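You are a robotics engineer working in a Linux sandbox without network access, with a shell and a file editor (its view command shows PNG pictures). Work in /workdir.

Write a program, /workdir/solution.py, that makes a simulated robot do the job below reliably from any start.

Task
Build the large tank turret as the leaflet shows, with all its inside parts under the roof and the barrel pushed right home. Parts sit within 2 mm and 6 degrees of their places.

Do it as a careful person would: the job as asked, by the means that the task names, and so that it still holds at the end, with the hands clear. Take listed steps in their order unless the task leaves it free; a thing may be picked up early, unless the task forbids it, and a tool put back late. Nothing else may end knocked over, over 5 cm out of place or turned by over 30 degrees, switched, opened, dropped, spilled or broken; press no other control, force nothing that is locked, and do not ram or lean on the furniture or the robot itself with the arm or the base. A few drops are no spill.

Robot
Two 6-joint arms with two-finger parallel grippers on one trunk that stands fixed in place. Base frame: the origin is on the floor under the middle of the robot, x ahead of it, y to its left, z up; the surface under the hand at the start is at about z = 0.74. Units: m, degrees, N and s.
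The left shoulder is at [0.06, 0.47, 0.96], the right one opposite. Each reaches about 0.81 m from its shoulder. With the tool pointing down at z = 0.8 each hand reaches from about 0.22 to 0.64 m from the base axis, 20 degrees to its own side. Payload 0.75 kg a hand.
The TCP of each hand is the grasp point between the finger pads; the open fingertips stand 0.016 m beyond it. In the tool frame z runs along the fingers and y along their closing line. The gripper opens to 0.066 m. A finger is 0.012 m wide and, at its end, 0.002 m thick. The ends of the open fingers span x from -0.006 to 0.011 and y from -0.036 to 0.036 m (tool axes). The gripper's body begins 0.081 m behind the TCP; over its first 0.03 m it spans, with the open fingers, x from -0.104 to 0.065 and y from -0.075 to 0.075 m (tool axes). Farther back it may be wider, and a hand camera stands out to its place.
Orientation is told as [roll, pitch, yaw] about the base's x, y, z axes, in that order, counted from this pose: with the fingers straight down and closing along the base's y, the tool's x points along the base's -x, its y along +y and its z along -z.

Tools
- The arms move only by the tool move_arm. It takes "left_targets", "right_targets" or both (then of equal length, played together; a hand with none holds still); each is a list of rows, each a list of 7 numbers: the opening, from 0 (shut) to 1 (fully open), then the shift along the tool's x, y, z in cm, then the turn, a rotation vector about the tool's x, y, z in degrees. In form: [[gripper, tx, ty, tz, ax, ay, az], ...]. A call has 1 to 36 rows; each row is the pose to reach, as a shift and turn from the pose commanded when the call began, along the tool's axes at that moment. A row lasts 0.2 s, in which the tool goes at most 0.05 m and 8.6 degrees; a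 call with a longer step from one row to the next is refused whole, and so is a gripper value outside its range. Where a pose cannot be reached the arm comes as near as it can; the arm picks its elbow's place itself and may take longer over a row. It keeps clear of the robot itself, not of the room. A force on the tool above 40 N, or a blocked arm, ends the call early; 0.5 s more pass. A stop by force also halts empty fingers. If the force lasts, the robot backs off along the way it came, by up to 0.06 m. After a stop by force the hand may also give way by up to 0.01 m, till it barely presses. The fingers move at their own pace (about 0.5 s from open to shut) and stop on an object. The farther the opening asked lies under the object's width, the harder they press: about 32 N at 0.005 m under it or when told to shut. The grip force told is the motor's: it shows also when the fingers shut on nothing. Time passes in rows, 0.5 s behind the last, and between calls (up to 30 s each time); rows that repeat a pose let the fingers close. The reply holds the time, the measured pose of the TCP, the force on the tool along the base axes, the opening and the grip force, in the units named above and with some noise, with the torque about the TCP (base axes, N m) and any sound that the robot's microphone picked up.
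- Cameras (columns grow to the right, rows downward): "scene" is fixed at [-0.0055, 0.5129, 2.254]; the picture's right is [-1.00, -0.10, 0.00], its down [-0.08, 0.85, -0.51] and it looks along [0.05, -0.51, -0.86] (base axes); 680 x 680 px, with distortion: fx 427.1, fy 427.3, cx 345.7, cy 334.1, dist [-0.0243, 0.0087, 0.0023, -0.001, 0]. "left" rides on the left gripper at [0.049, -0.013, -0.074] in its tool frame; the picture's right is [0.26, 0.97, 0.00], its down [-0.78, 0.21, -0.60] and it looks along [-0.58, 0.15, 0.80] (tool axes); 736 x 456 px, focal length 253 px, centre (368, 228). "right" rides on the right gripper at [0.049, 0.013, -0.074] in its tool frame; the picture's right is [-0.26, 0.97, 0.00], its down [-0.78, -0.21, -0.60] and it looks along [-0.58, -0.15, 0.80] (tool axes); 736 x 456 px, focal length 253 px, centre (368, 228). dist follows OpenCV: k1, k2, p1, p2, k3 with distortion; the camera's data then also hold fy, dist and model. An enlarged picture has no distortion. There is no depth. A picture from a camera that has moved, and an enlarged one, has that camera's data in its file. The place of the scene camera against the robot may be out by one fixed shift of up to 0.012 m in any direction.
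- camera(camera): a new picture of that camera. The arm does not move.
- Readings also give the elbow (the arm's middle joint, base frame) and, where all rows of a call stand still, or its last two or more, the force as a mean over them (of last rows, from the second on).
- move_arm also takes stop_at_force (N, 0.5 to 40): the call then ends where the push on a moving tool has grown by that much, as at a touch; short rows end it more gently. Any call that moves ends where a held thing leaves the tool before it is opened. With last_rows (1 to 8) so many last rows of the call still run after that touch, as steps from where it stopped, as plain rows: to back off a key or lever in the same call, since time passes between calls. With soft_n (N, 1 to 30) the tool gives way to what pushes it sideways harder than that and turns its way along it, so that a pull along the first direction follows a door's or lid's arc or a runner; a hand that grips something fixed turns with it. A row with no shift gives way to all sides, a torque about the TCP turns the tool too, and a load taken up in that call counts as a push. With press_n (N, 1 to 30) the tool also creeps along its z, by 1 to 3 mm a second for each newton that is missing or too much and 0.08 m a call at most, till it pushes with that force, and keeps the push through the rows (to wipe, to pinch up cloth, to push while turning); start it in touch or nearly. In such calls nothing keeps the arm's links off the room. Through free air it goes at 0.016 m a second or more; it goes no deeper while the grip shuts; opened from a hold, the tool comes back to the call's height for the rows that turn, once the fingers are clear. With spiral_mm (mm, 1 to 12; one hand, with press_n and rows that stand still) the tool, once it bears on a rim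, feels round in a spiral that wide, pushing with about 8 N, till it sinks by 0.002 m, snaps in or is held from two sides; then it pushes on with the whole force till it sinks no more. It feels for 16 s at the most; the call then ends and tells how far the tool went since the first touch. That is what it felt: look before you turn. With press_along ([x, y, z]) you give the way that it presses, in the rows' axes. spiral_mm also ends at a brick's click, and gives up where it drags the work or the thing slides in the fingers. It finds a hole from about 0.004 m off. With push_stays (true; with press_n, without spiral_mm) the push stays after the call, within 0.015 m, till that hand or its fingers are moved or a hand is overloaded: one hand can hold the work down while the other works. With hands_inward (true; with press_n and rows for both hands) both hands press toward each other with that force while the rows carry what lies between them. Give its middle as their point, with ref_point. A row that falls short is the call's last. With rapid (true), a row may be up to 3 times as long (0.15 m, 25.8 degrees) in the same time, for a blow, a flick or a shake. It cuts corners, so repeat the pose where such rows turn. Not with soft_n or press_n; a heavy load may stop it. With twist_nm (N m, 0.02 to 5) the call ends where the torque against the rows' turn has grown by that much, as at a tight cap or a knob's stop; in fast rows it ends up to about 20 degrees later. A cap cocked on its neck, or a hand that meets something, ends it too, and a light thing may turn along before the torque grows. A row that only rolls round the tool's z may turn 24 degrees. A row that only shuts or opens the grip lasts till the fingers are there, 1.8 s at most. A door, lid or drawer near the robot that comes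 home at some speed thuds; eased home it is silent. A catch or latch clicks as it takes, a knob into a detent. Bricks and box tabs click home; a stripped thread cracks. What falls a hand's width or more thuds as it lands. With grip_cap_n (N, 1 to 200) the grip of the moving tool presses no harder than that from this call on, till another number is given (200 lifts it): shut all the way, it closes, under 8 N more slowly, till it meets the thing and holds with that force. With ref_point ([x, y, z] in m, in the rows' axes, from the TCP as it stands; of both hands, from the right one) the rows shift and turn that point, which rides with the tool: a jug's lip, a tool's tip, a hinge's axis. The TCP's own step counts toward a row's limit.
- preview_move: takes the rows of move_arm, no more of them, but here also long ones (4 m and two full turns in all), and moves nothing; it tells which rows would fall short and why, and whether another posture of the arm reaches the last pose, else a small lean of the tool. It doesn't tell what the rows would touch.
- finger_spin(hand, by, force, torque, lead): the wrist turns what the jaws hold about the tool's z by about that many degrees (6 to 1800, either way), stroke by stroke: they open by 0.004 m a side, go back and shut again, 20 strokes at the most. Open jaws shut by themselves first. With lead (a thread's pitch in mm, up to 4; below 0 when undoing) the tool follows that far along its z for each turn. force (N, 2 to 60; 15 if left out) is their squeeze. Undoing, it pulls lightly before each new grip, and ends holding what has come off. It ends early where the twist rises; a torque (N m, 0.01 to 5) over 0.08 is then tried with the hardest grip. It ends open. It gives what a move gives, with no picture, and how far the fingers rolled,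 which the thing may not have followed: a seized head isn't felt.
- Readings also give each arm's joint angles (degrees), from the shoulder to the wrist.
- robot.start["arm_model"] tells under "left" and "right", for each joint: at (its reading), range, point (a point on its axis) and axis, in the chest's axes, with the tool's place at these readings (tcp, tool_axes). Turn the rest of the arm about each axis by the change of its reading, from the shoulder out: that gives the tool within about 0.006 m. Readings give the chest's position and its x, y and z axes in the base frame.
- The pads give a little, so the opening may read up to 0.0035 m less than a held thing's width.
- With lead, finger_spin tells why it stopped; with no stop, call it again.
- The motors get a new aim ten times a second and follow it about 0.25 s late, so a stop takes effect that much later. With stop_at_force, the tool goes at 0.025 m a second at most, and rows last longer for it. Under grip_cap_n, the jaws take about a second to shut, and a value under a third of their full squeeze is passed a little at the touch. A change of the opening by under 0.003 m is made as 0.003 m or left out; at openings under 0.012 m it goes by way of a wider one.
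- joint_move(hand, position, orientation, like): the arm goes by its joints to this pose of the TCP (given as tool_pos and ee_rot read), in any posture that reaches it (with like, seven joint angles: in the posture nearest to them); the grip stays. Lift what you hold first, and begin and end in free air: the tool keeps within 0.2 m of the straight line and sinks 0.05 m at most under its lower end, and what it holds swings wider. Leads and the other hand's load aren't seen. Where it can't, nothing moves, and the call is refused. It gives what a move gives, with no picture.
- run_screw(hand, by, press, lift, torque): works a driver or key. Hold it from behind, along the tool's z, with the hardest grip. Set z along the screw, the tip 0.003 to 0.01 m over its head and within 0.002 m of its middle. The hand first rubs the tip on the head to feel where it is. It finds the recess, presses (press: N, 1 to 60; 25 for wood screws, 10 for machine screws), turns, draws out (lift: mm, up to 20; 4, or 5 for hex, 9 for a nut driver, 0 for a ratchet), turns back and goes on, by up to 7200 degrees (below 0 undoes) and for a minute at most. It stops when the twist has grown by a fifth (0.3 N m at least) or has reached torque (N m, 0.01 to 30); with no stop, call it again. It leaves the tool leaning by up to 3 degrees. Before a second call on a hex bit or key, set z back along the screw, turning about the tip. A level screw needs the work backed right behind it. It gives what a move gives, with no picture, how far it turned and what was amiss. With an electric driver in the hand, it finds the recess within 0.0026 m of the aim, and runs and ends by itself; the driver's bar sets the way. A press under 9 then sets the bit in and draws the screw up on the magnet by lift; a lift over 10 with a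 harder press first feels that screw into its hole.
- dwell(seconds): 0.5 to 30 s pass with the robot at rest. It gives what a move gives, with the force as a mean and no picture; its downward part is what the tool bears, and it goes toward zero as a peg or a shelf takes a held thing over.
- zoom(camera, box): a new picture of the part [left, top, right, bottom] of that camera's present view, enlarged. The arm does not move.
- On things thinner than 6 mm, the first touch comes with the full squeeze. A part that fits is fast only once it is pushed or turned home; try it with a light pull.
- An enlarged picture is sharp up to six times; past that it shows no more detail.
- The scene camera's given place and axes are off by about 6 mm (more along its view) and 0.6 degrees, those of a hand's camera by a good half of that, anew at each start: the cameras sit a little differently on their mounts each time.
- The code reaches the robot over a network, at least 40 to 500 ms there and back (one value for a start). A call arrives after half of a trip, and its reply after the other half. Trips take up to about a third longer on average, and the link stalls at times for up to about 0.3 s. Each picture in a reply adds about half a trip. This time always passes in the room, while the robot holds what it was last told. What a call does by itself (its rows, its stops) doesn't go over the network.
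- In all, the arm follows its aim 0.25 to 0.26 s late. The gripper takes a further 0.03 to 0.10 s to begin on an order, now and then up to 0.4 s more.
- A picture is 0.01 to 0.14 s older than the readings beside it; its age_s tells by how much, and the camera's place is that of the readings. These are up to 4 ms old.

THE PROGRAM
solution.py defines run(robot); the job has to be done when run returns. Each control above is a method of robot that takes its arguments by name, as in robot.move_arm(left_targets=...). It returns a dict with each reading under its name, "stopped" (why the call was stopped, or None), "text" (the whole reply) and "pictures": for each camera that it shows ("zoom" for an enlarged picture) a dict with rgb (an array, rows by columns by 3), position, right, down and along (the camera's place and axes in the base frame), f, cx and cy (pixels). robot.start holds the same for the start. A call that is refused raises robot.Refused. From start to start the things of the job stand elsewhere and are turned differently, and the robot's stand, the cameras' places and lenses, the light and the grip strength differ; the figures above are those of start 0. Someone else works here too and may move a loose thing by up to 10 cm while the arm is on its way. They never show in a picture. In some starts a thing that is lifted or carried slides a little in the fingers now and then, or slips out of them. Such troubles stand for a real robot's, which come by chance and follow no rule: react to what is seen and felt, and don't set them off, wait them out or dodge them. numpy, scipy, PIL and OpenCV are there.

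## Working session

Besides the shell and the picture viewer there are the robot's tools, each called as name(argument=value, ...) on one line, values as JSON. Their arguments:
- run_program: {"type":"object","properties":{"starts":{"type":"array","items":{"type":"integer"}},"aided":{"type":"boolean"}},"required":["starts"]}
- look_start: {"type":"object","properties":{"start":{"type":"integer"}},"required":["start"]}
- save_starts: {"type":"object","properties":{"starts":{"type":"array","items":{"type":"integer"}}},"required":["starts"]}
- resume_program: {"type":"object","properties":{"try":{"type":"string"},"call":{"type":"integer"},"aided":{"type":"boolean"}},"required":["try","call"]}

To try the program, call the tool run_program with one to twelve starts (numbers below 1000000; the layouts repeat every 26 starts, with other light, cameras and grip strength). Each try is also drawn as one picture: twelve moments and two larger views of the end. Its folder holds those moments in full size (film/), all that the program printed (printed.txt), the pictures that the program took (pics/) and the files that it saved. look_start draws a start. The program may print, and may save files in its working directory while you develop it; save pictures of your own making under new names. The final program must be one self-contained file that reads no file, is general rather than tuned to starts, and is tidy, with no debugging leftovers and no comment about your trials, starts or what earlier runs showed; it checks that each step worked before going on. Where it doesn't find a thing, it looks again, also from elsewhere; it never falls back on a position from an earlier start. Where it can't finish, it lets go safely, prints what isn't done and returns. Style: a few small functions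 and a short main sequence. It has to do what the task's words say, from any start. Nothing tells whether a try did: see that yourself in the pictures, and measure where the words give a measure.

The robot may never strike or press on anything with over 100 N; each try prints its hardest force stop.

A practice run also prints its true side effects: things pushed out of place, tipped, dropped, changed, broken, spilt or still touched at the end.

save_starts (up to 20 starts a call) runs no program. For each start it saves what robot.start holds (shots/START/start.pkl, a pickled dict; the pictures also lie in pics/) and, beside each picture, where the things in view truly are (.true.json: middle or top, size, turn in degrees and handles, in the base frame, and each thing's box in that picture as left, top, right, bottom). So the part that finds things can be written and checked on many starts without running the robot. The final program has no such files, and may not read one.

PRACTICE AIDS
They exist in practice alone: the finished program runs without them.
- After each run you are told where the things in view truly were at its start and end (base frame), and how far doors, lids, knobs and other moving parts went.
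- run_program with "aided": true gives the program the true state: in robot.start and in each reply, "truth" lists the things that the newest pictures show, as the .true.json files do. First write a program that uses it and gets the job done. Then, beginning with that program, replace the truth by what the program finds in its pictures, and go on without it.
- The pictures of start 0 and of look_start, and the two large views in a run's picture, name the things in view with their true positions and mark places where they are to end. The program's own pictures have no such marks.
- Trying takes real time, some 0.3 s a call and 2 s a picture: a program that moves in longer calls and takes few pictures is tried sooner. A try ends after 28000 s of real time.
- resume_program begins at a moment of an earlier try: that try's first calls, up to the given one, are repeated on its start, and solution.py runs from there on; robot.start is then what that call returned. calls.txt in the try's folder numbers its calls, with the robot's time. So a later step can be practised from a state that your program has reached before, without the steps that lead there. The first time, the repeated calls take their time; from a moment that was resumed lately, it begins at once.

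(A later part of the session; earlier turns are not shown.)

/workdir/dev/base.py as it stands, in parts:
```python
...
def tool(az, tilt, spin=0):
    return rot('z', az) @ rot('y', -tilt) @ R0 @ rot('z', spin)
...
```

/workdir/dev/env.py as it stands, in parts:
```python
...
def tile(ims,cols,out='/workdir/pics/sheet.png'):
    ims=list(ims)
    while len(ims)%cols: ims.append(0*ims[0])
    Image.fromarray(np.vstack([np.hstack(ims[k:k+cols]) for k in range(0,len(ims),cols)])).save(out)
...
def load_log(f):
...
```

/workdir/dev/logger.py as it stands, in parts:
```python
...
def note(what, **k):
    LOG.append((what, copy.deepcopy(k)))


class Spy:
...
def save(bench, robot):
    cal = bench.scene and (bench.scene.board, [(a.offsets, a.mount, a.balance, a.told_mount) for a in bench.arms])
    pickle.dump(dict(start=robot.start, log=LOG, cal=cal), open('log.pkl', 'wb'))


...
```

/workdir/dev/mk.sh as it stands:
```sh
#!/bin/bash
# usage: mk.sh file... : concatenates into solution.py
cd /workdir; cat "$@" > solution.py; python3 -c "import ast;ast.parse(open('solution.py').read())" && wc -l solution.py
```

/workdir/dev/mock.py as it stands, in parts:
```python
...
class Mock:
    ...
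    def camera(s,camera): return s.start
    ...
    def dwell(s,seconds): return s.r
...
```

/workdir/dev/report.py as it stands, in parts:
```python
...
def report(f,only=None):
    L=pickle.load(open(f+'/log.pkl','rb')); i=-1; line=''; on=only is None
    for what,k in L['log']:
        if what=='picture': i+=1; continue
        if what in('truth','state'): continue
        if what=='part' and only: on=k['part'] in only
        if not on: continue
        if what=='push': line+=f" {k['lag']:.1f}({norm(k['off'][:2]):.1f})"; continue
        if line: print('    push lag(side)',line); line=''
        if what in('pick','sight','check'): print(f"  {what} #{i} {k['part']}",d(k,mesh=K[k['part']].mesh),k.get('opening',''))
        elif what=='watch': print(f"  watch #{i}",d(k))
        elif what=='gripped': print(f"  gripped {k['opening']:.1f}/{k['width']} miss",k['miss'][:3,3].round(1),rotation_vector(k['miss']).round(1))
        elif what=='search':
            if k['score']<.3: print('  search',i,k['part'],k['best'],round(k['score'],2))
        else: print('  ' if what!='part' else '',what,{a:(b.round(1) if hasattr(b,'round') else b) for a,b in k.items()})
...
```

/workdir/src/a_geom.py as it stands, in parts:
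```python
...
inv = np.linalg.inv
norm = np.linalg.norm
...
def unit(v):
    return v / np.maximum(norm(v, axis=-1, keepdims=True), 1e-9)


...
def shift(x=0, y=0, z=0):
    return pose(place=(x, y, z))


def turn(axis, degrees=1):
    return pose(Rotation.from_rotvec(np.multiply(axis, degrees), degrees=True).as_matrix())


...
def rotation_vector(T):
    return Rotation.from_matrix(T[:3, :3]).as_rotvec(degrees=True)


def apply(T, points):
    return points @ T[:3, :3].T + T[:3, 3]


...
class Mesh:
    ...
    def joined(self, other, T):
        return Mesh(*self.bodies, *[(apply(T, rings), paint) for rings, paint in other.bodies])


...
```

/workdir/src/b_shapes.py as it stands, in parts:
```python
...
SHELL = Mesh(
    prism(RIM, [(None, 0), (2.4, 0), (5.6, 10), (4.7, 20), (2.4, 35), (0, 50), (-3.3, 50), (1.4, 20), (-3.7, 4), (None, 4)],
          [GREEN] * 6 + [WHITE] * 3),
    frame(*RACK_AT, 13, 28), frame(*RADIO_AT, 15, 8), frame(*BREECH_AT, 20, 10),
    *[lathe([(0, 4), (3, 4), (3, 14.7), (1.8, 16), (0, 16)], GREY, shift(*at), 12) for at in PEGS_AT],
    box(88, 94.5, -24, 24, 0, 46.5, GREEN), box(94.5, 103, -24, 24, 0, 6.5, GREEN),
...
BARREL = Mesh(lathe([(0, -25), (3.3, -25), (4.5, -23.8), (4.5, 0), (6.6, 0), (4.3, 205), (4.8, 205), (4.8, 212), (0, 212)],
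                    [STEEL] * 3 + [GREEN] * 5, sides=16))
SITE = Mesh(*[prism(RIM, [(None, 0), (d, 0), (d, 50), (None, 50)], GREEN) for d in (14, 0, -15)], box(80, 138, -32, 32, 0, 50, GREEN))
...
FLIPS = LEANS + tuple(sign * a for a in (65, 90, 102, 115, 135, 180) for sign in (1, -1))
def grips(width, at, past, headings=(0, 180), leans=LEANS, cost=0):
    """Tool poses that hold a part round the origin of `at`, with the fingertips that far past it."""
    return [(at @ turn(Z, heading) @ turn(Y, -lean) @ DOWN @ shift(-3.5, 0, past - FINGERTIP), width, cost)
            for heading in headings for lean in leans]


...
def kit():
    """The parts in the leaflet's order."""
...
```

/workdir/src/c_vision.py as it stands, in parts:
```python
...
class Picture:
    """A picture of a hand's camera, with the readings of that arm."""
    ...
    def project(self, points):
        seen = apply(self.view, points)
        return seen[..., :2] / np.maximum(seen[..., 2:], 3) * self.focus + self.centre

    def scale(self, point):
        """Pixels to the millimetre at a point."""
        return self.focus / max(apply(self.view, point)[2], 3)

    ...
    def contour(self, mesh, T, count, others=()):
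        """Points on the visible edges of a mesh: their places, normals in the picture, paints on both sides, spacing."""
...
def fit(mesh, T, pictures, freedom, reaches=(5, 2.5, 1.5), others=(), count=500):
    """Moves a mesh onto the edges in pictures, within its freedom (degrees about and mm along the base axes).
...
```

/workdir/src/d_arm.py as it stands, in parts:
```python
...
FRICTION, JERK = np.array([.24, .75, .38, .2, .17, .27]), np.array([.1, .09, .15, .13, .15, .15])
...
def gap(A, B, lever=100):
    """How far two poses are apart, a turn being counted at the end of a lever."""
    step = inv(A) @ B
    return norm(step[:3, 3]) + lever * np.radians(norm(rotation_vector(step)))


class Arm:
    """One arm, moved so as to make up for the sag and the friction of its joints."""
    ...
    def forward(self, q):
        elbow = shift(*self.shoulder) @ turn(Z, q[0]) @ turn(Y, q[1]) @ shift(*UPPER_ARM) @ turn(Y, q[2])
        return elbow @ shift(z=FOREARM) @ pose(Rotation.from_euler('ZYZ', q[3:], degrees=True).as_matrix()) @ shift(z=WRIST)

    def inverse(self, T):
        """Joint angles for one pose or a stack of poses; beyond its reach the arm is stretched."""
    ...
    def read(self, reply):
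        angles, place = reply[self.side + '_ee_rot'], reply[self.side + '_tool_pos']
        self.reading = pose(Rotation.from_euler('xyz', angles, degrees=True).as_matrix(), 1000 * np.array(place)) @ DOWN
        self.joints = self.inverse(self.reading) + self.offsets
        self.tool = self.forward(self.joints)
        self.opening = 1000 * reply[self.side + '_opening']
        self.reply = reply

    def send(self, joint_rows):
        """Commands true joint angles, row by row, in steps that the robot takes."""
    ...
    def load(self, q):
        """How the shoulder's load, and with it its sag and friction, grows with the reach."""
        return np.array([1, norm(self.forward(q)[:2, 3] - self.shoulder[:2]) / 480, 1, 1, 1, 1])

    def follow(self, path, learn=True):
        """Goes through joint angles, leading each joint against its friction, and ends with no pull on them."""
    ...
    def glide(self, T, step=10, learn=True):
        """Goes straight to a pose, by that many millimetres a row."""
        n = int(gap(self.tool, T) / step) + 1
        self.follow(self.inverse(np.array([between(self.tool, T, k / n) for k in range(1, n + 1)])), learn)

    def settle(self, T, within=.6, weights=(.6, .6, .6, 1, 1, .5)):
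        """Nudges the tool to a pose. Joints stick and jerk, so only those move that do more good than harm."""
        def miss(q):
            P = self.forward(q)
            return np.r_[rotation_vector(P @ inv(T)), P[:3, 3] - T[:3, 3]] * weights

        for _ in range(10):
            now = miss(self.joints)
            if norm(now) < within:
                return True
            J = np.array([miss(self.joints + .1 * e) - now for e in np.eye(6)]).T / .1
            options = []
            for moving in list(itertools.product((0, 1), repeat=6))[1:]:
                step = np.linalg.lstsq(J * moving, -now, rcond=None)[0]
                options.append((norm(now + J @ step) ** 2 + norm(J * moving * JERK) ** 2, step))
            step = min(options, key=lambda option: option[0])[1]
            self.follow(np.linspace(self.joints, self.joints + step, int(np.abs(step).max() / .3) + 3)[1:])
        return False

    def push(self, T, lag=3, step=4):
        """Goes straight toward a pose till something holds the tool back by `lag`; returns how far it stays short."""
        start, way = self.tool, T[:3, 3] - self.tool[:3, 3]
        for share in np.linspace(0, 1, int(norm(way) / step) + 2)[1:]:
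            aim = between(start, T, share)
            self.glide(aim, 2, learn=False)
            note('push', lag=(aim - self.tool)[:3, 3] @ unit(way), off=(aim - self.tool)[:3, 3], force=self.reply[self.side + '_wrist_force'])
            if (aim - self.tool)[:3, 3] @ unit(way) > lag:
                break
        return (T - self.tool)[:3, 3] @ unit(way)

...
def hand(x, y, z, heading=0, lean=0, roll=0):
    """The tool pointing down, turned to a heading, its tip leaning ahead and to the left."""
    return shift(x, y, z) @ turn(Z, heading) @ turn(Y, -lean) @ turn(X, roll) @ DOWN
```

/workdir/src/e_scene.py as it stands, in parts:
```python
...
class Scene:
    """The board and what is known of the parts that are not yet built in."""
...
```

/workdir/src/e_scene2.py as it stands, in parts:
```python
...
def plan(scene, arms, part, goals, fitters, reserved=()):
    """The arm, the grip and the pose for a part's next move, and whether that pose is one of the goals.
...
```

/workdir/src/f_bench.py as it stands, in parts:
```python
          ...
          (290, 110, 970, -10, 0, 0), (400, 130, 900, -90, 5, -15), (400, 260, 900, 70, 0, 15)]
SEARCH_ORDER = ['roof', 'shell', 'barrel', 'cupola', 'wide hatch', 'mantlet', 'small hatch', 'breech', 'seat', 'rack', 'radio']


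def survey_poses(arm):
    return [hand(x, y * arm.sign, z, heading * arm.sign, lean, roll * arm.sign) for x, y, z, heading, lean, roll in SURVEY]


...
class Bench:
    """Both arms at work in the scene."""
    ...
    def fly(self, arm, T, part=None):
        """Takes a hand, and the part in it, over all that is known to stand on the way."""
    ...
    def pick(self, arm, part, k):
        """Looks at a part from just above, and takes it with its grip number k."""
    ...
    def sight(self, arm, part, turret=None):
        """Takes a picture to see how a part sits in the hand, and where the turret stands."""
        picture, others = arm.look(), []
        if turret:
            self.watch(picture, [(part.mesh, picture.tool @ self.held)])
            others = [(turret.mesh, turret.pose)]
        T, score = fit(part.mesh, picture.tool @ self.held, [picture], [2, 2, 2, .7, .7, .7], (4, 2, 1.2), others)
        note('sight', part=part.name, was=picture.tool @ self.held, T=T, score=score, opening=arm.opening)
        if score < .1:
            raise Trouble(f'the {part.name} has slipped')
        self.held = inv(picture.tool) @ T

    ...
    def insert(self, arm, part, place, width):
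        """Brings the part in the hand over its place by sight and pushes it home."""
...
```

```bash
cd /workdir && cat > dev/view.py <<'EOF'
"view.py run size index... : crops round the noted part, with the noted fits"
from env import *
K={p.name:p for p in kit()}
f=sys.argv[1]; half=float(sys.argv[2]); arms,pics,notes,B=load_log(f); ims=[]
def crop(p,items,centre,half,px=480):
    c=p.project(centre); r=half*p.scale(centre); s=px/(2*r); M=np.array([[s,0,px/2-s*(c[0]-.5)-.5],[0,s,px/2-s*(c[1]-.5)-.5]])
    im=cv2.warpAffine((255*(p.rgb/255)**.65).astype('u1'),M,(px,px),flags=cv2.INTER_CUBIC)
    for j,(mesh,T) in enumerate(items):
        P=p.contour(mesh,T,900 if mesh.radius>60 else 300,[o for k,o in enumerate(items) if k!=j])[0]
        for u,v in ((p.project(P)-c)*s+px/2):
            if 0<=u<px and 0<=v<px: cv2.circle(im,(int(u),int(v)),1,[(255,0,255),(255,255,0)][j%2],-1)
    return im
for i in map(int,sys.argv[3:]):
    items=[]; turret=SHELL; c=None
    for what,k,j in notes:
        if what=='check' and j<i: turret=turret.joined(K[k['part']].mesh,inv(last)@k['was'])
        if what=='watch': last=k['T']
        if j!=i: continue
        if what=='watch': items.append((turret,k['T']))
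        if what in('pick','sight','check','search'):
            m=K[k.get('best',k['part'])].mesh; items.insert(0,(m,k['T'])); c=apply(k['T'],m.middle*(0 if m is BARREL and what!='pick' else 1))
    if c is None: c=apply(pics[i].tool,np.array([0,0,30.]))
    ims.append(crop(pics[i],items,c,half)); cv2.putText(ims[-1],str(i),(5,20),0,.7,(255,0,0),2)
tile(ims,min(3,len(ims)))
EOF
python3 dev/view.py runs/019_start2 35 30 31 34 35 40 43
```

```text
(no output)
```

View /workdir/pics/sheet.png

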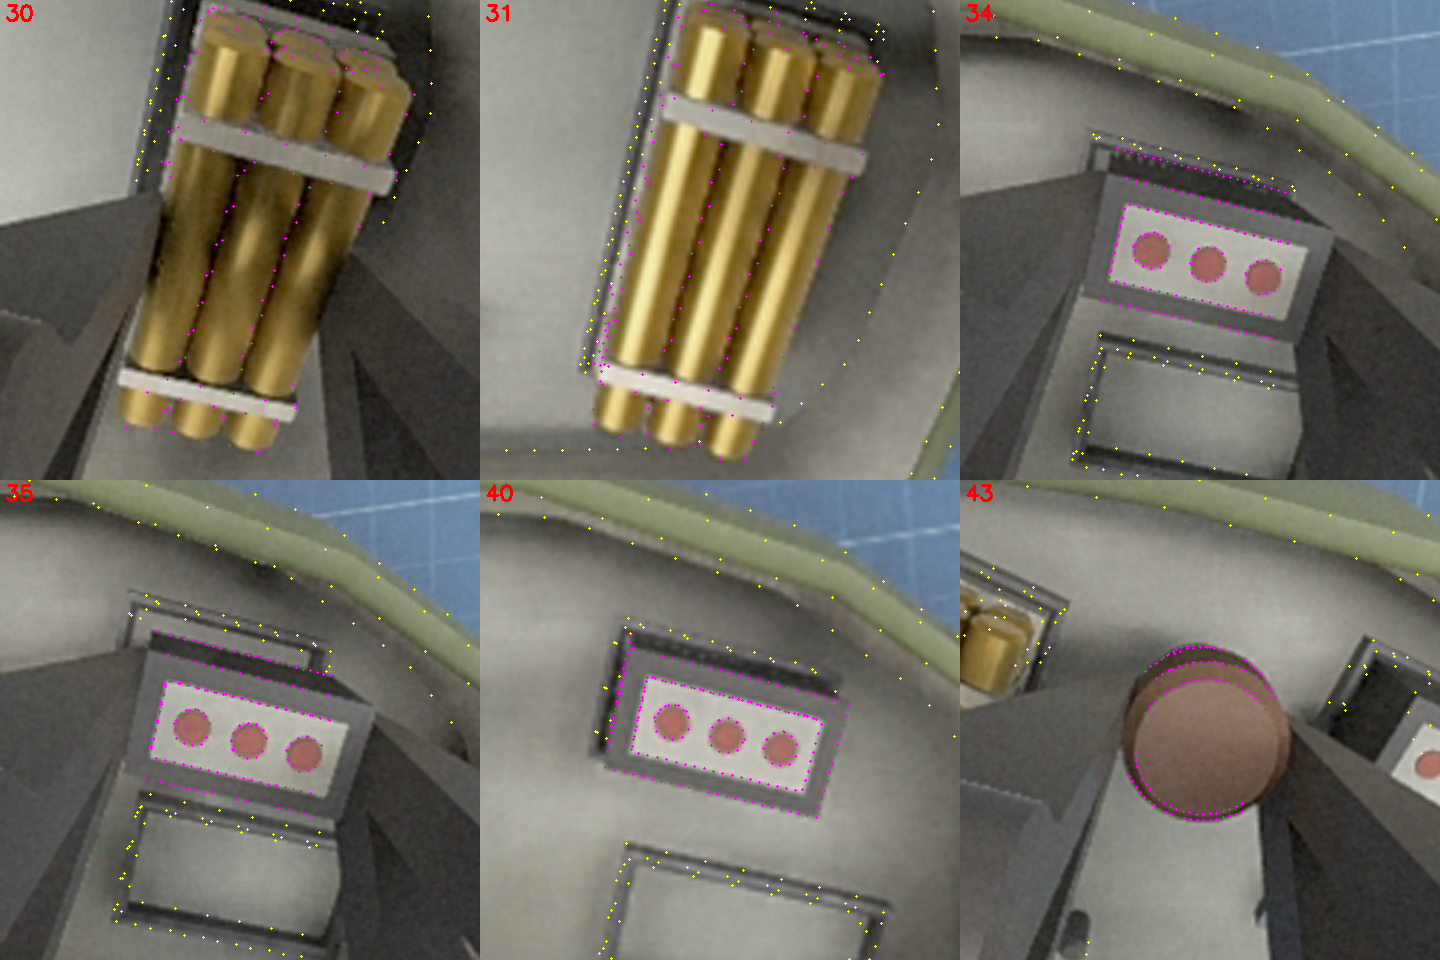

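```bash
cd /workdir && cat > dev/resume.py <<'EOF'
"resume.py run name xfile : builds a solution that restores the state saved before part `name` (seat2 for the second seat)"
import sys,pickle,base64,glob,os
run,name,x=sys.argv[1:4]
L=pickle.load(open(f'/workdir/runs/{run}/log.pkl','rb'))
S=[k for w,k in L['log'] if w=='state' and k['name']==name.rstrip('2')][-1 if name.endswith('2') else 0]
code=f'''

import base64
STATE = pickle.loads(base64.b64decode({base64.b64encode(pickle.dumps(S))!r}))
FIRST = pickle.loads(base64.b64decode({base64.b64encode(pickle.dumps({s:{k:v for k,v in d.items() if k!='rgb'} for s,d in L['start']['pictures'].items()}))!r}))


def restore(robot):
    robot.start = dict(robot.start, pictures={{s: dict(d, rgb=np.zeros((456, 736, 3), 'u1')) for s, d in FIRST.items()}})
    spy = Spy(robot); spy.calls = STATE['call']; bench = Bench(spy)
    for a, v in zip(bench.arms, STATE['arms']):
        vars(a).update(v)
    bench.scene = Scene(STATE['board'], bench.parts); bench.busy = bench.arms[STATE['busy']]
    if STATE['site'] is not None: bench.reserved = [(SITE, STATE['site'])]
    for p, T, loose in zip(bench.parts, STATE['poses'], STATE['loose']):
        p.pose = T
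        if not loose:
            rel = inv(bench.turret.pose) @ T
            bench.turret.mesh = bench.turret.mesh.joined(p.mesh, min(p.places, key=lambda P: gap(P, rel))); bench.scene.parts.remove(p)
    return bench
'''
open('/tmp/restore.py','w').write(code)
os.system(f'/workdir/dev/mk.sh src/*.py dev/logger.py /tmp/restore.py dev/{x}.py'); print('call',S['call'])
EOF
python3 - <<'EOF'
s=open('/workdir/src/f_bench.py').read()
i,j=s.index("        T, score = fit(part.mesh, picture.tool @ self.held, [picture], [2, 2, 2"),s.index("        note('sight'")
s=s[:i]+'''        (T, score), (slid, better) = (fit(part.mesh, picture.tool @ self.held, [picture], freedom, reaches, others)
                                      for freedom, reaches in ((HELD, (2.5, 1.5, 1)), (SLID, (7, 4, 2, 1))))
        if better > 1.2 * score:
            T, score = slid, better
'''+s[j:]
s=s.replace("def survey_poses","HELD, SLID = np.array([.2, .2, .3, .3, .3, .2]), np.array([9, 9, 9, 4, 4, 4])\n\n\ndef survey_poses").replace("'radio']\n\n\nHELD","'radio']\nHELD")
open('/workdir/src/f_bench.py','w').write(s)
EOF
cat > dev/x_ins.py <<'EOF'


def run(robot):
    bench = restore(robot)
    part = bench.parts[2]; t = bench.turret
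    try:
        arm, k, T, done = plan(bench.scene, bench.arms, part, t.pose @ part.places, bench.arms[:1], bench.reserved)
        place = inv(t.pose) @ T
        part.grips = np.array([g for g, _, _ in grips(30, shift(z=22), 2, (90, 270), FLIPS)] * 2)
        k = k + 4 if k % 25 else k
        print(k, len(FLIPS), (place @ part.grips[k]).round(2))
        bench.pick(arm, part, k)
        aim = lambda back, off=np.eye(4): t.pose @ place @ off @ shift(z=back) @ inv(bench.held)
        bench.fly(arm, aim(56), part); bench.sight(arm, part, t); arm.settle(aim(56), 1)
        for off in (shift(), shift(), shift(1), shift(-1), shift(0, 1), shift(0, -1), turn(Z, 2), turn(Z, -2)):
            arm.glide(aim(part.sink + 3), 5)
            bench.sight(arm, part, t)
            arm.settle(aim(part.sink + 2.5, off), .5)
            e = inv(aim(part.sink + 2.5) @ bench.held) @ arm.tool @ bench.held
            short = arm.push(aim(-2.5, off)) - 2.5
            e2 = inv(aim(0) @ bench.held) @ arm.tool @ bench.held
            print(e[:3, 3], rotation_vector(e), 'short %.1f' % short, e2[:3, 3], rotation_vector(e2))
    finally:
        save(bench, robot)
EOF
python3 dev/resume.py 019_start2 radio x_ins
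```

```text
1192 solution.py
call 125
```

resume_program(try="019_start2", call=125)

```text
start 2: the program ran to its end; ended at 559 s after 114 calls; force stops 0; side effects: cast radio is still touched; picture: runs/020_start2/film.png
truly, at the start (base frame, m): model breech middle [0.314, 0.316, 0.762], turned 142.0 degrees; model radio middle [0.436, 0.376, 0.761], turned -91.0 degrees; stowage rack middle [0.499, 0.256, 0.763], turned 156.0 degrees; round turret seat middle [0.386, 0.044, 0.761], turned -127.0 degrees; round turret seat middle [0.504, -0.14, 0.761], turned 89.0 degrees; turret roof middle [0.562, 0.389, 0.76], turned 17.0 degrees; turret cupola middle [0.53, -0.233, 0.759], turned 73.0 degrees; wide cupola hatch middle [0.46, -0.294, 0.758], turned 165.0 degrees; small roof hatch middle [0.382, -0.357, 0.755], turned 101.0 degrees; turret mantlet middle [0.556, -0.142, 0.763], turned -130.0 degrees; model barrel middle [0.339, -0.164, 0.754], turned 107.0 degrees; turret project board middle [0.485, 0.05, 0.752], turned -90.0 degrees; large turret shell middle [0.54, 0.099, 0.773], turned -90.0 degrees
truly, at the end (base frame, m): model breech middle [0.314, 0.316, 0.762], turned 142.0 degrees; model radio middle [0.414, 0.142, 0.772], turned 68.0 degrees; stowage rack middle [0.409, 0.235, 0.767], turned 69.0 degrees; round turret seat middle [0.386, 0.044, 0.761], turned -127.0 degrees; round turret seat middle [0.504, -0.14, 0.761], turned 89.0 degrees; turret roof middle [0.562, 0.389, 0.76], turned 17.0 degrees; turret cupola middle [0.53, -0.233, 0.759], turned 73.0 degrees; wide cupola hatch middle [0.46, -0.294, 0.758], turned 165.0 degrees; small roof hatch middle [0.382, -0.358, 0.754], turned 101.0 degrees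; turret mantlet middle [0.556, -0.142, 0.763], turned -130.0 degrees; model barrel middle [0.339, -0.164, 0.754], turned 107.0 degrees; large turret shell middle [0.388, 0.18, 0.773], turned -111.0 degrees; turret project board middle [0.485, 0.05, 0.752], turned -90.0 degrees; turret leaflet middle [0.772, 0.008, 0.873], turned -83.0 degrees; duster middle [0.581, -0.612, 0.756], its own corners [[0.523, -0.676, 0.741], [0.483, -0.604, 0.743], [0.667, -0.594, 0.741], [0.647, -0.681, 0.741]], 27% lying open
83 25 [[ 0.   1.   0.  28. ]
 [ 0.8 -0.   0.6 25.4]
 [ 0.6 -0.  -0.8 36.1]
 [ 0.   0.   0.   1. ]]
[-0.6 -0.2 -0.1] [0.  0.3 0.4] short 0.6 [-0.4  2.1  0.7] [ 0.5 -0.1  0.1]
[0.6 0.2 0.3] [ 0.2 -0.5 -0.3] short 4.8 [-0.8  2.1  4.9] [ 0.4 -0.2 -0. ]
[0.6 0.4 0.7] [-0.3 -0.2 -0.2] short 6.4 [1.  4.3 6.4] [ 0.7 -0.4  0.2]
[-1.  -0.4 -0.3] [-0.1 -0.2 -0. ] short 4.3 [-1.2  1.2  4.3] [0.  0.  0.2]
[-0.7  0.7  0.2] [0.  0.3 0.2] short 5.9 [0.8 4.2 6.2] [ 0.6 -0.1  0.2]
[1.5 0.3 2.1] [ 0.1 -0.5 -0. ] short 6.6 [2.5 2.3 6.4] [ 0.7 -0.6  0. ]
[0.8 0.9 0.6] [ 0.5 -1.1  1.4] short 6.5 [1.6 2.6 6.5] [ 0.5 -0.7  1.7]
[-0.7 -0.3  0.9] [-0.6  1.  -1.2] short 7.0 [1.8 2.  7.1] [ 0.3  0.4 -2. ]
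```

```bash
cd /workdir && python3 dev/report.py runs/020_start2; cat runs/020_start2/calls.txt | tail -2
```

```text
   plan {'part': 'radio', 'total': np.float64(1.9)}
  pick #0 radio d[-0.3  0.1 -0. ] r[0.  0.5 0. ] s0.47 
  gripped 28.9/30 miss [-0.6  0.2 -0.3] [-0.1  0.3 -0.2]
  watch #1 d[ 1.1 -0.5 -0.1] r[-0.2 -0.3  0.6] s0.58
  sight #1 radio d[-0.2  0.3 -0. ] r[-0. -0.  0.] s0.46 28.9
  watch #2 d[ 0.3 -1.   0. ] r[-0.2  0.2 -0.3] s0.41
  sight #2 radio d[0.  0.1 0. ] r[-0. -0.  0.] s0.45 28.9
    push lag(side)  0.5(0.2) 0.5(1.1) 3.1(1.9)
  watch #3 d[ 0.2 -1.7 -0.2] r[ 0.  -0.1  0.2] s0.44
  sight #3 radio d[0. 0. 0.] r[-0. -0.  0.] s0.42 28.9
    push lag(side)  -0.1(1.2) 3.3(2.2)
  watch #4 d[-0.4 -0.1  0.3] r[-0.  0. -0.] s0.41
  sight #4 radio d[-0.  0.  0.] r[-0.  0.  0.] s0.42 28.9
    push lag(side)  -1.0(0.8) 2.2(1.7) 5.8(3.8)
  watch #5 d[ 0.7 -1.1  0.1] r[ 0.1 -0.   0.3] s0.42
  sight #5 radio d[0. 0. 0.] r[-0. -0.  0.] s0.44 28.9
    push lag(side)  0.1(0.6) 3.0(1.4)
  watch #6 d[ 0.3 -0.4 -0.1] r[-0.1  0.1  0.1] s0.41
  sight #6 radio d[-0.  0.  0.] r[-0.  0.  0.] s0.43 28.9
    push lag(side)  -0.0(0.2) 4.5(3.1)
  watch #7 d[ 0.8 -1.2 -0. ] r[-0.  -0.1  0.3] s0.44
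  sight #7 radio d[0. 0. 0.] r[-0. -0.  0.] s0.42 28.9
    push lag(side)  0.8(1.7) 2.1(1.5) 5.7(3.2)
  watch #8 d[-0.3  0.2 -0. ] r[ 0.1  0.1 -0. ] s0.42
  sight #8 radio d[ 0. -0.  0.] r[-0. -0.  0.] s0.44 28.9
    push lag(side)  0.6(0.7) 3.0(2.3)
  watch #9 d[ 0.4 -0.3 -0.1] r[ 0.  -0.2  0.1] s0.41
  sight #9 radio d[-0.  0.  0.] r[-0.  0.  0.] s0.40 28.9
238 556.5 s move_arm
239 558.4 s move_arm
```

```bash
cd /workdir && python3 - <<'EOF'
s=open('src/d_arm.py').read()
i,j=s.index("    def settle("),s.index("    def push(")
s=s[:i]+'''    def settle(self, T, within, point=np.zeros(3), loose=Z):
        """Nudges the tool to a pose, as judged at a point that it carries and less strictly along one direction.

        Joints stick and jerk, so only those move that do more good than harm."""
        def miss(q):
            P = self.forward(q)
            off = apply(P, point) - apply(T, point)
            return np.r_[.6 * rotation_vector(P @ inv(T)), off - .75 * (off @ loose) * loose]

        for _ in range(12):
            now = miss(self.joints)
            note('nudge', miss=norm(now))
            if norm(now) < within:
                break
            J = np.array([miss(self.joints + .1 * e) - now for e in np.eye(6)]).T / .1
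            options = []
            for moving in list(itertools.product((0, 1), repeat=6))[1:]:
                step = np.linalg.lstsq(J * moving, -now, rcond=None)[0]
                options.append((norm(now + J @ step) ** 2 + norm(J * moving * JERK) ** 2, step))
            self.nudge(min(options, key=lambda option: option[0])[1])
            within *= 1.04

    def nudge(self, step, learn=True):
        self.follow(np.linspace(self.joints, self.joints + step, int(np.abs(step).max() / .3) + 3)[1:], learn)

    def thread(self, T, point, way, before, beyond):
        """Passes a carried point through its place at pose T, going about along `way`, by turning a single joint."""
        q = self.inverse(T)
        moves = np.array([apply(self.forward(q + .01 * e), point) - apply(T, point) for e in np.eye(6)]) / .01
        joint = np.argmax(np.abs(moves @ way) / (norm(moves, axis=1) + 1))
        step = np.eye(6)[joint] / (moves[joint] @ way)
        self.settle(self.forward(q - before * step), .4, point, unit(moves[joint]))
        self.nudge(step * (beyond + (apply(T, point) - apply(self.tool, point)) @ way), learn=False)

'''+s[j:]
open('src/d_arm.py','w').write(s)
s=open('dev/report.py').read()
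s=s.replace("        if line: print('    push lag(side)',line); line=''","        if what=='nudge': line+=f\" n{k['miss']:.1f}\"; continue\n        if line: print('    ',line); line=''")
open('dev/report.py','w').write(s)
EOF
cat > dev/x_ins.py <<'EOF'


def run(robot):
    bench = restore(robot)
    part = bench.parts[2]; t = bench.turret
    try:
        arm, k, T, done = plan(bench.scene, bench.arms, part, t.pose @ part.places, bench.arms[:1], bench.reserved)
        place = inv(t.pose) @ T
        bench.pick(arm, part, k)
        aim = lambda back, off=np.eye(4): t.pose @ place @ off @ shift(z=back) @ inv(bench.held)
        bench.fly(arm, aim(56), part); bench.sight(arm, part, t); arm.settle(aim(56), 1)
        for off in (shift(), shift(), shift(), shift(), shift(.8), shift(-.8), shift(0, .8), shift(0, -.8), turn(Z, 2), turn(Z, -2)):
            arm.glide(aim(part.sink + 4), 5)
            bench.sight(arm, part, t)
            arm.thread(aim(part.sink - 2, off), bench.held[:3, 3], -Z, 4.5, 2)
            e = inv(aim(0) @ bench.held) @ arm.tool @ bench.held
            short = 0
            if e[2, 3] < part.sink - 2.5:
                short = arm.push(aim(-2, off)) - 2
            e2 = inv(aim(0) @ bench.held) @ arm.tool @ bench.held
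            print(off[:2, 3], e[:3, 3], rotation_vector(e), 'short %.1f' % short, e2[:3, 3], rotation_vector(e2))
    finally:
        save(bench, robot)
EOF
python3 dev/resume.py 019_start2 radio x_ins
```

```text
1206 solution.py
call 125
```

resume_program(try="019_start2", call=125)

```text
start 2: the program ran to its end; ended at 543 s after 117 calls; force stops 0; side effects: cast radio is still touched; picture: runs/021_start2/film.png
truly, at the start (base frame, m): model breech middle [0.314, 0.316, 0.762], turned 142.0 degrees; model radio middle [0.436, 0.376, 0.761], turned -91.0 degrees; stowage rack middle [0.499, 0.256, 0.763], turned 156.0 degrees; round turret seat middle [0.386, 0.044, 0.761], turned -127.0 degrees; round turret seat middle [0.504, -0.14, 0.761], turned 89.0 degrees; turret roof middle [0.562, 0.389, 0.76], turned 17.0 degrees; turret cupola middle [0.53, -0.233, 0.759], turned 73.0 degrees; wide cupola hatch middle [0.46, -0.294, 0.758], turned 165.0 degrees; small roof hatch middle [0.382, -0.357, 0.755], turned 101.0 degrees; turret mantlet middle [0.556, -0.142, 0.763], turned -130.0 degrees; model barrel middle [0.339, -0.164, 0.754], turned 107.0 degrees; turret project board middle [0.485, 0.05, 0.752], turned -90.0 degrees; large turret shell middle [0.54, 0.099, 0.773], turned -90.0 degrees
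truly, at the end (base frame, m): model breech middle [0.314, 0.316, 0.762], turned 142.0 degrees; model radio middle [0.41, 0.147, 0.771], turned 67.0 degrees; stowage rack middle [0.408, 0.238, 0.767], turned 69.0 degrees; round turret seat middle [0.386, 0.044, 0.761], turned -127.0 degrees; round turret seat middle [0.504, -0.14, 0.761], turned 89.0 degrees; turret roof middle [0.562, 0.389, 0.76], turned 17.0 degrees; turret cupola middle [0.53, -0.233, 0.759], turned 73.0 degrees; wide cupola hatch middle [0.46, -0.294, 0.758], turned 165.0 degrees; small roof hatch middle [0.382, -0.358, 0.754], turned 101.0 degrees; turret mantlet middle [0.556, -0.142, 0.763], turned -130.0 degrees; model barrel middle [0.339, -0.164, 0.754], turned 107.0 degrees; large turret shell middle [0.386, 0.183, 0.773], turned -111.0 degrees; turret project board middle [0.485, 0.05, 0.752], turned -90.0 degrees; turret leaflet middle [0.772, 0.008, 0.873], turned -83.0 degrees; duster middle [0.581, -0.612, 0.756], its own corners [[0.523, -0.676, 0.741], [0.483, -0.604, 0.743], [0.667, -0.594, 0.741], [0.647, -0.681, 0.741]], 27% lying open
[0. 0.] [-0.7  0.1  3.6] [-0.3  0.2  0.3] short -0.7 [-0.2  0.5 -0.7] [ 0.1 -0.1  0.1]
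[0. 0.] [0.3 0.2 4.7] [-0.3 -0.4  0.4] short 0.0 [0.3 0.2 4.7] [-0.3 -0.4  0.4]
[0. 0.] [0.  1.  4.4] [ 0.1 -0.2  0.3] short 0.0 [0.  1.  4.4] [ 0.1 -0.2  0.3]
[0. 0.] [0.9 0.4 5.8] [-0.   0.5 -0.1] short 0.0 [0.9 0.4 5.8] [-0.   0.5 -0.1]
[0.8 0. ] [1.  0.6 5.9] [-0. -0.  0.] short 0.0 [1.  0.6 5.9] [-0. -0.  0.]
[-0.8  0. ] [-1.   0.9  3.9] [-0.1  0.6  0.1] short 4.2 [-0.5  2.4  3.9] [ 0.2  0.2 -0. ]
[0.  0.8] [-1.8 -0.   3.8] [0.1 0.1 0.3] short -0.6 [-0.7  1.3 -0.7] [0.1 0.  0. ]
[ 0.  -0.8] [-0.9 -0.7  4.7] [-0.4  0.1 -0.2] short 0.0 [-0.9 -0.7  4.7] [-0.4  0.1 -0.2]
[0. 0.] [-1.1 -0.   4.1] [-0.3 -0.4  2. ] short 0.0 [-1.1 -0.   4.1] [-0.3 -0.4  2. ]
[0. 0.] [-0.1  0.4  4.7] [-0.3  0.5 -1.7] short 0.0 [-0.1  0.4  4.7] [-0.3  0.5 -1.7]
```

```bash
cd /workdir; python3 dev/report.py runs/021_start2 | grep -v sight
```

```text
   plan {'part': 'radio', 'total': np.float64(1.9)}
  pick #0 radio d[ 0.2 -0.2 -0.1] r[-0.   0.2  0.1] s0.60 
      n1.2 n0.4 n0.5
  gripped 28.9/30 miss [-0.4  0.  -1.3] [-0.1  0.  -0. ]
  watch #1 d[ 0.3 -0.2 -0.2] r[-0.2 -0.3  0.3] s0.54
      n2.6 n0.4
  watch #2 d[ 0.2 -0.4  0.5] r[-0.2 -0.1  0. ] s0.52
      n2.8 n0.4 0.1(0.6) 1.3(0.5)
  watch #3 d[-0.6 -0.7 -0. ] r[-0.  -0.  -0.1] s0.49
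      n2.6 n1.1 n1.1 n0.7 n1.1 n1.0 n0.4
  watch #4 d[ 0.1 -0.3  0. ] r[ 0. -0. -0.] s0.51
      n3.0 n0.7 n0.8 n0.8 n0.8 n0.6 n0.5 n0.5 n0.7 n0.9 n1.1 n0.4
  watch #5 d[-0.  -0.3 -0.4] r[-0.2  0.1 -0.2] s0.48
      n1.4 n0.5 n1.1 n0.6 n0.7 n0.5
  watch #6 d[0.2 0.3 0.2] r[ 0.2 -0.2  0.1] s0.52
      n2.4 n1.1 n0.8 n0.7 n0.5 n0.7 n0.5
  watch #7 d[-0.1 -0.1  0.1] r[-0.   0.1  0. ] s0.50
      n1.8 n1.1 n0.8 n0.6 n1.0 n1.5 n1.3 n1.3 n0.8 n0.6 n0.7 n0.6 3.2(1.8)
  watch #8 d[ 0.5 -0.8  0.1] r[-0.1  0.1  0.5] s0.53
      n2.7 n0.7 n0.9 n0.3 0.2(0.1) 1.4(0.8)
  watch #9 d[-0.8 -0.6 -0. ] r[ 0.1 -0.1 -0.3] s0.50
      n1.3 n1.2 n0.9 n1.1 n0.5 n0.9 n0.9 n1.0 n0.6 n1.3 n0.8 n0.8
  watch #10 d[-0.1  0.3  0.1] r[-0.  0. -0.] s0.51
      n2.5 n1.2 n0.3
  watch #11 d[0.1 0.1 0.2] r[ 0.  -0.  -0.1] s0.51
```

```bash
cd /workdir && cat >> dev/logger.py <<'EOF'


_follow = Arm.follow
def _logged_follow(self, path, learn=True):
    before, sag, play = self.joints, self.sag.copy(), self.play.copy()
    _follow(self, path, learn)
    note('follow', side=self.side, before=before, aim=np.array(path[-1]), after=self.joints, sag=sag, play=play, n=len(path), learn=learn)
Arm.follow = _logged_follow
EOF
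sed -i "s/if what in('truth','state'): continue/if what in('truth','state','follow'): continue/" dev/report.py
cat > dev/x_joint.py <<'EOF'


def run(robot):
    bench = restore(robot); arm = bench.arms[0]; out = []
    arm.glide(hand(420, 150, 850, -110, 0))
    try:
        def rec(tag): out.append((tag, arm.joints.copy(), arm.inverse(arm.command) + arm.offsets, arm.reply['time_s']))
        for j in (1, 2, 0, 4, 3, 5):
            e = np.eye(6)[j]
            arm.send([arm.joints] * 3); q0 = arm.joints; rec(('zero', j))
            top = (1.6, 2.4, 1.6, 1.2, 1.2, 1.2)[j] * (.6 if j == 0 else 1)
            for v in np.r_[np.linspace(0, 1, 9)[1:], np.linspace(1, -.5, 13)[1:]] * top:
                arm.send([q0 + v * e]); rec((v, j))
            arm.read(robot.dwell(seconds=5)); rec(('dwell', j))
    finally:
        pickle.dump(out, open('out.pkl', 'wb'))
EOF
python3 dev/resume.py 019_start2 radio x_joint
```

```text
1207 solution.py
call 125
```

resume_program(try="019_start2", call=125)

```text
start 2: the program ran to its end; ended at 490 s after 133 calls; force stops 0; side effects: none; picture: runs/022_start2/film.png
truly, at the start (base frame, m): model breech middle [0.314, 0.316, 0.762], turned 142.0 degrees; model radio middle [0.436, 0.376, 0.761], turned -91.0 degrees; stowage rack middle [0.499, 0.256, 0.763], turned 156.0 degrees; round turret seat middle [0.386, 0.044, 0.761], turned -127.0 degrees; round turret seat middle [0.504, -0.14, 0.761], turned 89.0 degrees; turret roof middle [0.562, 0.389, 0.76], turned 17.0 degrees; turret cupola middle [0.53, -0.233, 0.759], turned 73.0 degrees; wide cupola hatch middle [0.46, -0.294, 0.758], turned 165.0 degrees; small roof hatch middle [0.382, -0.357, 0.755], turned 101.0 degrees; turret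 mantlet middle [0.556, -0.142, 0.763], turned -130.0 degrees; model barrel middle [0.339, -0.164, 0.754], turned 107.0 degrees; turret project board middle [0.485, 0.05, 0.752], turned -90.0 degrees; large turret shell middle [0.54, 0.099, 0.773], turned -90.0 degrees
truly, at the end (base frame, m): model breech middle [0.314, 0.316, 0.762], turned 142.0 degrees; model radio middle [0.436, 0.376, 0.761], turned -91.0 degrees; stowage rack middle [0.408, 0.24, 0.767], turned 68.0 degrees; round turret seat middle [0.386, 0.044, 0.761], turned -127.0 degrees; round turret seat middle [0.504, -0.14, 0.761], turned 89.0 degrees; turret roof middle [0.562, 0.389, 0.76], turned 17.0 degrees; turret cupola middle [0.53, -0.233, 0.759], turned 73.0 degrees; wide cupola hatch middle [0.46, -0.294, 0.758], turned 165.0 degrees; small roof hatch middle [0.382, -0.357, 0.754], turned 101.0 degrees; turret mantlet middle [0.556, -0.142, 0.763], turned -130.0 degrees; model barrel middle [0.339, -0.164, 0.754], turned 107.0 degrees; large turret shell middle [0.386, 0.185, 0.773], turned -111.0 degrees; turret project board middle [0.485, 0.05, 0.752], turned -90.0 degrees; turret leaflet middle [0.772, 0.008, 0.873], turned -83.0 degrees; duster middle [0.581, -0.612, 0.756], its own corners [[0.523, -0.676, 0.741], [0.483, -0.604, 0.743], [0.667, -0.594, 0.741], [0.647, -0.681, 0.741]], 27% lying open
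```

```bash
cd /workdir; python3 - <<'EOF'
import pickle,numpy as np
np.set_printoptions(suppress=True,precision=2,linewidth=220)
out=pickle.load(open('runs/022_start2/out.pkl','rb'))
for j in (1,2,0,4,3,5):
    R=[o for o in out if o[0][1]==j]; q0=R[0][1]
    print('joint',j,'q0',q0); print(' cmd',np.array([o[0][0] for o in R[1:-1]])); D=np.array([o[1]-q0 for o in R[1:]])
    print(' got',D[:,j]); D[:,j]=0; print(' others max',np.abs(D).max(0),'end',D[-1])
EOF
```

```text
joint 1 q0 [-41.41  32.44  83.69  -0.29  64.14  68.46]
 cmd [ 0.3  0.6  0.9  1.2  1.5  1.8  2.1  2.4  2.1  1.8  1.5  1.2  0.9  0.6  0.3  0.  -0.3 -0.6 -0.9 -1.2]
 got [-0.04 -0.05 -0.02  0.47  0.68  0.95  1.38  1.66  1.7   1.68  1.71  1.69  1.7   1.26  1.06  0.79  0.6   0.29  0.26 -0.23 -0.44]
 others max [0.04 0.   0.25 0.13 0.41 0.06] end [ 0.01  0.   -0.2  -0.    0.1  -0.01]
joint 2 q0 [-41.41  31.99  83.47  -0.25  64.18  68.52]
 cmd [ 0.2  0.4  0.6  0.8  1.   1.2  1.4  1.6  1.4  1.2  1.   0.8  0.6  0.4  0.2  0.  -0.2 -0.4 -0.6 -0.8]
 got [ 0.06  0.2   0.58  0.65  0.83  0.94  1.08  1.32  1.37  1.35  1.26  1.19  1.15  1.05  0.46  0.4   0.04 -0.08 -0.36 -0.56 -0.64]
 others max [0.05 0.11 0.   0.24 0.44 0.12] end [-0.01 -0.09  0.    0.12 -0.09  0.01]
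joint 0 q0 [-41.43  31.91  82.8   -0.14  64.12  68.53]
 cmd [ 0.12  0.24  0.36  0.48  0.6   0.72  0.84  0.96  0.84  0.72  0.6   0.48  0.36  0.24  0.12  0.   -0.12 -0.24 -0.36 -0.48]
 got [-0.    0.01 -0.    0.06  0.32  0.37  0.53  0.64  0.65  0.65  0.68  0.67  0.57  0.47  0.32  0.27  0.25  0.14 -0.08 -0.23 -0.27]
 others max [0.   0.14 0.13 0.1  0.4  0.18] end [ 0.   -0.09 -0.07 -0.02 -0.07 -0.07]
joint 4 q0 [-41.73  31.77  82.79  -0.06  64.08  68.49]
 cmd [ 0.15  0.3   0.45  0.6   0.75  0.9   1.05  1.2   1.05  0.9   0.75  0.6   0.45  0.3   0.15  0.   -0.15 -0.3  -0.45 -0.6 ]
 got [ 0.02 -0.05  0.24  0.26  0.83  0.85  0.88  1.24  1.32  1.37  1.4   0.58  0.57  0.57  0.34  0.13  0.23  0.12  0.21 -0.82 -0.87]
 others max [0.05 0.08 0.29 0.15 0.   0.1 ] end [-0.05 -0.08 -0.09  0.08  0.    0.01]
joint 3 q0 [-41.78  31.66  82.76   0.06  63.09  68.48]
 cmd [ 0.15  0.3   0.45  0.6   0.75  0.9   1.05  1.2   1.05  0.9   0.75  0.6   0.45  0.3   0.15  0.   -0.15 -0.3  -0.45 -0.6 ]
 got [ 0.    0.    0.52  0.41  0.75  0.75  1.27  1.31  1.31  1.23  1.29  0.71  0.71  0.6   0.15  0.15  0.05  0.05 -0.44 -0.44 -0.4 ]
 others max [0.06 0.07 0.28 0.   0.32 0.26] end [-0.05 -0.06 -0.24  0.    0.14 -0.19]
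joint 5 q0 [-41.79  31.61  82.47  -0.38  63.37  68.45]
 cmd [ 0.15  0.3   0.45  0.6   0.75  0.9   1.05  1.2   1.05  0.9   0.75  0.6   0.45  0.3   0.15  0.   -0.15 -0.3  -0.45 -0.6 ]
 got [-0.03 -0.01 -0.02  0.08  0.18  0.37  0.49  0.48  0.48  0.47  0.57  0.46  0.45  0.28  0.28  0.24  0.25 -0.16 -0.17 -0.49 -0.54]
 others max [0.09 0.1  0.19 0.35 0.36 0.  ] end [-0.09 -0.09 -0.14  0.35  0.    0.  ]
```

```bash
cd /workdir && cat > dev/x_joint.py <<'EOF'


def run(robot):
    np.set_printoptions(precision=3)
    bench = restore(robot); arm = bench.arms[0]; out = []
    arm.glide(hand(420, 150, 850, -110, 0))
    for k in range(8):
        r = robot.dwell(seconds=.5) if k < 5 else robot.camera(camera='left')
        arm.read(r); print(r['left_tool_pos'], r['left_ee_rot'], r['left_joint angles'], arm.inverse(arm.reading))
        if k >= 5: print('    ', Picture(arm, r['pictures']['left']).readings, r['pictures']['left']['along'])
EOF
python3 dev/resume.py 019_start2 radio x_joint
```

```text
1201 solution.py
call 125
```

resume_program(try="019_start2", call=125)

```text
start 2: the program crashed; ended at 326 s after 7 calls; force stops 0; side effects: none; picture: runs/023_start2/film.png
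truly, at the start (base frame, m): model breech middle [0.314, 0.316, 0.762], turned 142.0 degrees; model radio middle [0.436, 0.376, 0.761], turned -91.0 degrees; stowage rack middle [0.499, 0.256, 0.763], turned 156.0 degrees; round turret seat middle [0.386, 0.044, 0.761], turned -127.0 degrees; round turret seat middle [0.504, -0.14, 0.761], turned 89.0 degrees; turret roof middle [0.562, 0.389, 0.76], turned 17.0 degrees; turret cupola middle [0.53, -0.233, 0.759], turned 73.0 degrees; wide cupola hatch middle [0.46, -0.294, 0.758], turned 165.0 degrees; small roof hatch middle [0.382, -0.357, 0.755], turned 101.0 degrees; turret mantlet middle [0.556, -0.142, 0.763], turned -130.0 degrees; model barrel middle [0.339, -0.164, 0.754], turned 107.0 degrees; turret project board middle [0.485, 0.05, 0.752], turned -90.0 degrees; large turret shell middle [0.54, 0.099, 0.773], turned -90.0 degrees
truly, at the end (base frame, m): model breech middle [0.314, 0.316, 0.762], turned 142.0 degrees; stowage rack middle [0.408, 0.24, 0.767], turned 68.0 degrees; round turret seat middle [0.386, 0.044, 0.761], turned -127.0 degrees; round turret seat middle [0.504, -0.14, 0.761], turned 89.0 degrees; turret roof middle [0.562, 0.389, 0.76], turned 17.0 degrees; turret cupola middle [0.53, -0.233, 0.759], turned 73.0 degrees; wide cupola hatch middle [0.46, -0.294, 0.758], turned 165.0 degrees; small roof hatch middle [0.382, -0.357, 0.754], turned 101.0 degrees; turret mantlet middle [0.556, -0.142, 0.763], turned -130.0 degrees; model barrel middle [0.339, -0.164, 0.754], turned 107.0 degrees; large turret shell middle [0.386, 0.185, 0.773], turned -111.0 degrees; turret project board middle [0.485, 0.05, 0.752], turned -90.0 degrees; turret leaflet middle [0.772, 0.008, 0.873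], turned -83.0 degrees; duster middle [0.581, -0.612, 0.756], its own corners [[0.523, -0.676, 0.741], [0.483, -0.604, 0.743], [0.667, -0.594, 0.741], [0.647, -0.681, 0.741]], 27% lying open
[0.4204, 0.1532, 0.8482] [-1.1, -1.5, -109.3] [40.6, 32.7, 0.0, 83.5, 1.9, 64.3, -69.6] [-40.567  32.61   83.552  -1.993  64.332  69.618]
[0.4205, 0.153, 0.8484] [-1.1, -1.5, -109.3] [40.6, 32.7, 0.0, 83.5, 1.9, 64.3, -69.6] [-40.578  32.63   83.476  -1.993  64.389  69.606]
[0.4206, 0.1529, 0.8485] [-1.0, -1.5, -109.3] [40.6, 32.7, 0.0, 83.4, 1.9, 64.4, -69.6] [-40.594  32.588  83.528  -1.954  64.285  69.573]
[0.4205, 0.153, 0.8489] [-1.0, -1.5, -109.3] [40.6, 32.7, 0.0, 83.4, 1.9, 64.4, -69.6] [-40.593  32.528  83.549  -1.954  64.323  69.573]
[0.4206, 0.1528, 0.849] [-1.0, -1.5, -109.3] [40.6, 32.7, 0.0, 83.4, 1.9, 64.4, -69.6] [-40.603  32.556  83.478  -1.953  64.366  69.561]
Traceback (most recent call last):
  File "solution.py", line 1200, in run
    arm.read(r); print(r['left_tool_pos'], r['left_ee_rot'], r['left_joint angles'], arm.inverse(arm.reading))
    ~~~~~~~~^^^
  File "solution.py", line 571, in read
    angles, place = reply[self.side + '_ee_rot'], reply[self.side + '_tool_pos']
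                    ~~~~~^^^^^^^^^^^^^^^^^^^^^^^
KeyError: 'left_ee_rot'
```

```bash
cd /workdir && cat > dev/x_joint.py <<'EOF'


def run(robot):
    bench = restore(robot); arm = bench.arms[0]; out = []
    T = hand(420, 150, 850, -110, 0); q = arm.inverse(T)
    arm.glide(T)
    def rec(tag): out.append((tag, arm.joints - q, arm.tool[:3, 3] - T[:3, 3], np.array(arm.reply['left_joint angles'])))
    try:
        e = np.eye(6)
        for k in range(8):
            arm.nudge(e[1] * -.7, False); rec('up'); arm.nudge(e[1] * .7, False); rec('down')
        for name, d, rows in (('slow', [1, -1, 1, 1, 1.5, 1], 8), ('fast', [1, -1, 1, 1, 1.5, 1], 2), ('vert', None, 6), ('vertfast', None, 2)):
            for k in range(7):
                a = q + d if d else arm.inverse(shift(z=12) @ T)
                arm.send([a] * 2)
                lead = arm.load(q) * FRICTION * np.sign(q - a) * (np.abs(q - a) > .1)
                arm.send(list(np.linspace(a, q, rows + 1)[1:] + lead) + [q + lead] * 2 + [q]); rec(name)
        for k in range(7):
            arm.send([q + np.random.uniform(-1.5, 1.5, 6)] * 2)
            amp = np.array([.4, 1.1, .6, .6, .6, .5])
            arm.send([q + amp * s * (-1) ** n for n, s in enumerate(np.linspace(1.6, .2, 14))] + [q]); rec('dither')
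    finally:
        pickle.dump(out, open('out.pkl', 'wb'))
EOF
python3 dev/resume.py 019_start2 radio x_joint
```

```text
1214 solution.py
call 125
```

resume_program(try="019_start2", call=125)

```text
start 2: the program ran to its end; ended at 493 s after 87 calls; force stops 0; side effects: none; picture: runs/024_start2/film.png
truly, at the start (base frame, m): model breech middle [0.314, 0.316, 0.762], turned 142.0 degrees; model radio middle [0.436, 0.376, 0.761], turned -91.0 degrees; stowage rack middle [0.499, 0.256, 0.763], turned 156.0 degrees; round turret seat middle [0.386, 0.044, 0.761], turned -127.0 degrees; round turret seat middle [0.504, -0.14, 0.761], turned 89.0 degrees; turret roof middle [0.562, 0.389, 0.76], turned 17.0 degrees; turret cupola middle [0.53, -0.233, 0.759], turned 73.0 degrees; wide cupola hatch middle [0.46, -0.294, 0.758], turned 165.0 degrees; small roof hatch middle [0.382, -0.357, 0.755], turned 101.0 degrees; turret mantlet middle [0.556, -0.142, 0.763], turned -130.0 degrees; model barrel middle [0.339, -0.164, 0.754], turned 107.0 degrees; turret project board middle [0.485, 0.05, 0.752], turned -90.0 degrees; large turret shell middle [0.54, 0.099, 0.773], turned -90.0 degrees
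truly, at the end (base frame, m): model breech middle [0.314, 0.316, 0.762], turned 142.0 degrees; model radio middle [0.436, 0.376, 0.761], turned -91.0 degrees; stowage rack middle [0.408, 0.24, 0.767], turned 68.0 degrees; round turret seat middle [0.386, 0.044, 0.761], turned -127.0 degrees; round turret seat middle [0.504, -0.14, 0.761], turned 89.0 degrees; turret roof middle [0.562, 0.389, 0.76], turned 17.0 degrees; turret cupola middle [0.53, -0.233, 0.759], turned 73.0 degrees; wide cupola hatch middle [0.46, -0.294, 0.758], turned 165.0 degrees; small roof hatch middle [0.382, -0.357, 0.754], turned 101.0 degrees; turret mantlet middle [0.556, -0.142, 0.763], turned -130.0 degrees; model barrel middle [0.339, -0.164, 0.754], turned 107.0 degrees; large turret shell middle [0.386, 0.185, 0.773], turned -111.0 degrees; turret project board middle [0.485, 0.05, 0.752], turned -90.0 degrees; turret leaflet middle [0.772, 0.008, 0.873], turned -83.0 degrees; duster middle [0.581, -0.612, 0.756], its own corners [[0.523, -0.676, 0.741], [0.483, -0.604, 0.743], [0.667, -0.594, 0.741], [0.647, -0.681, 0.741]], 27% lying open
```

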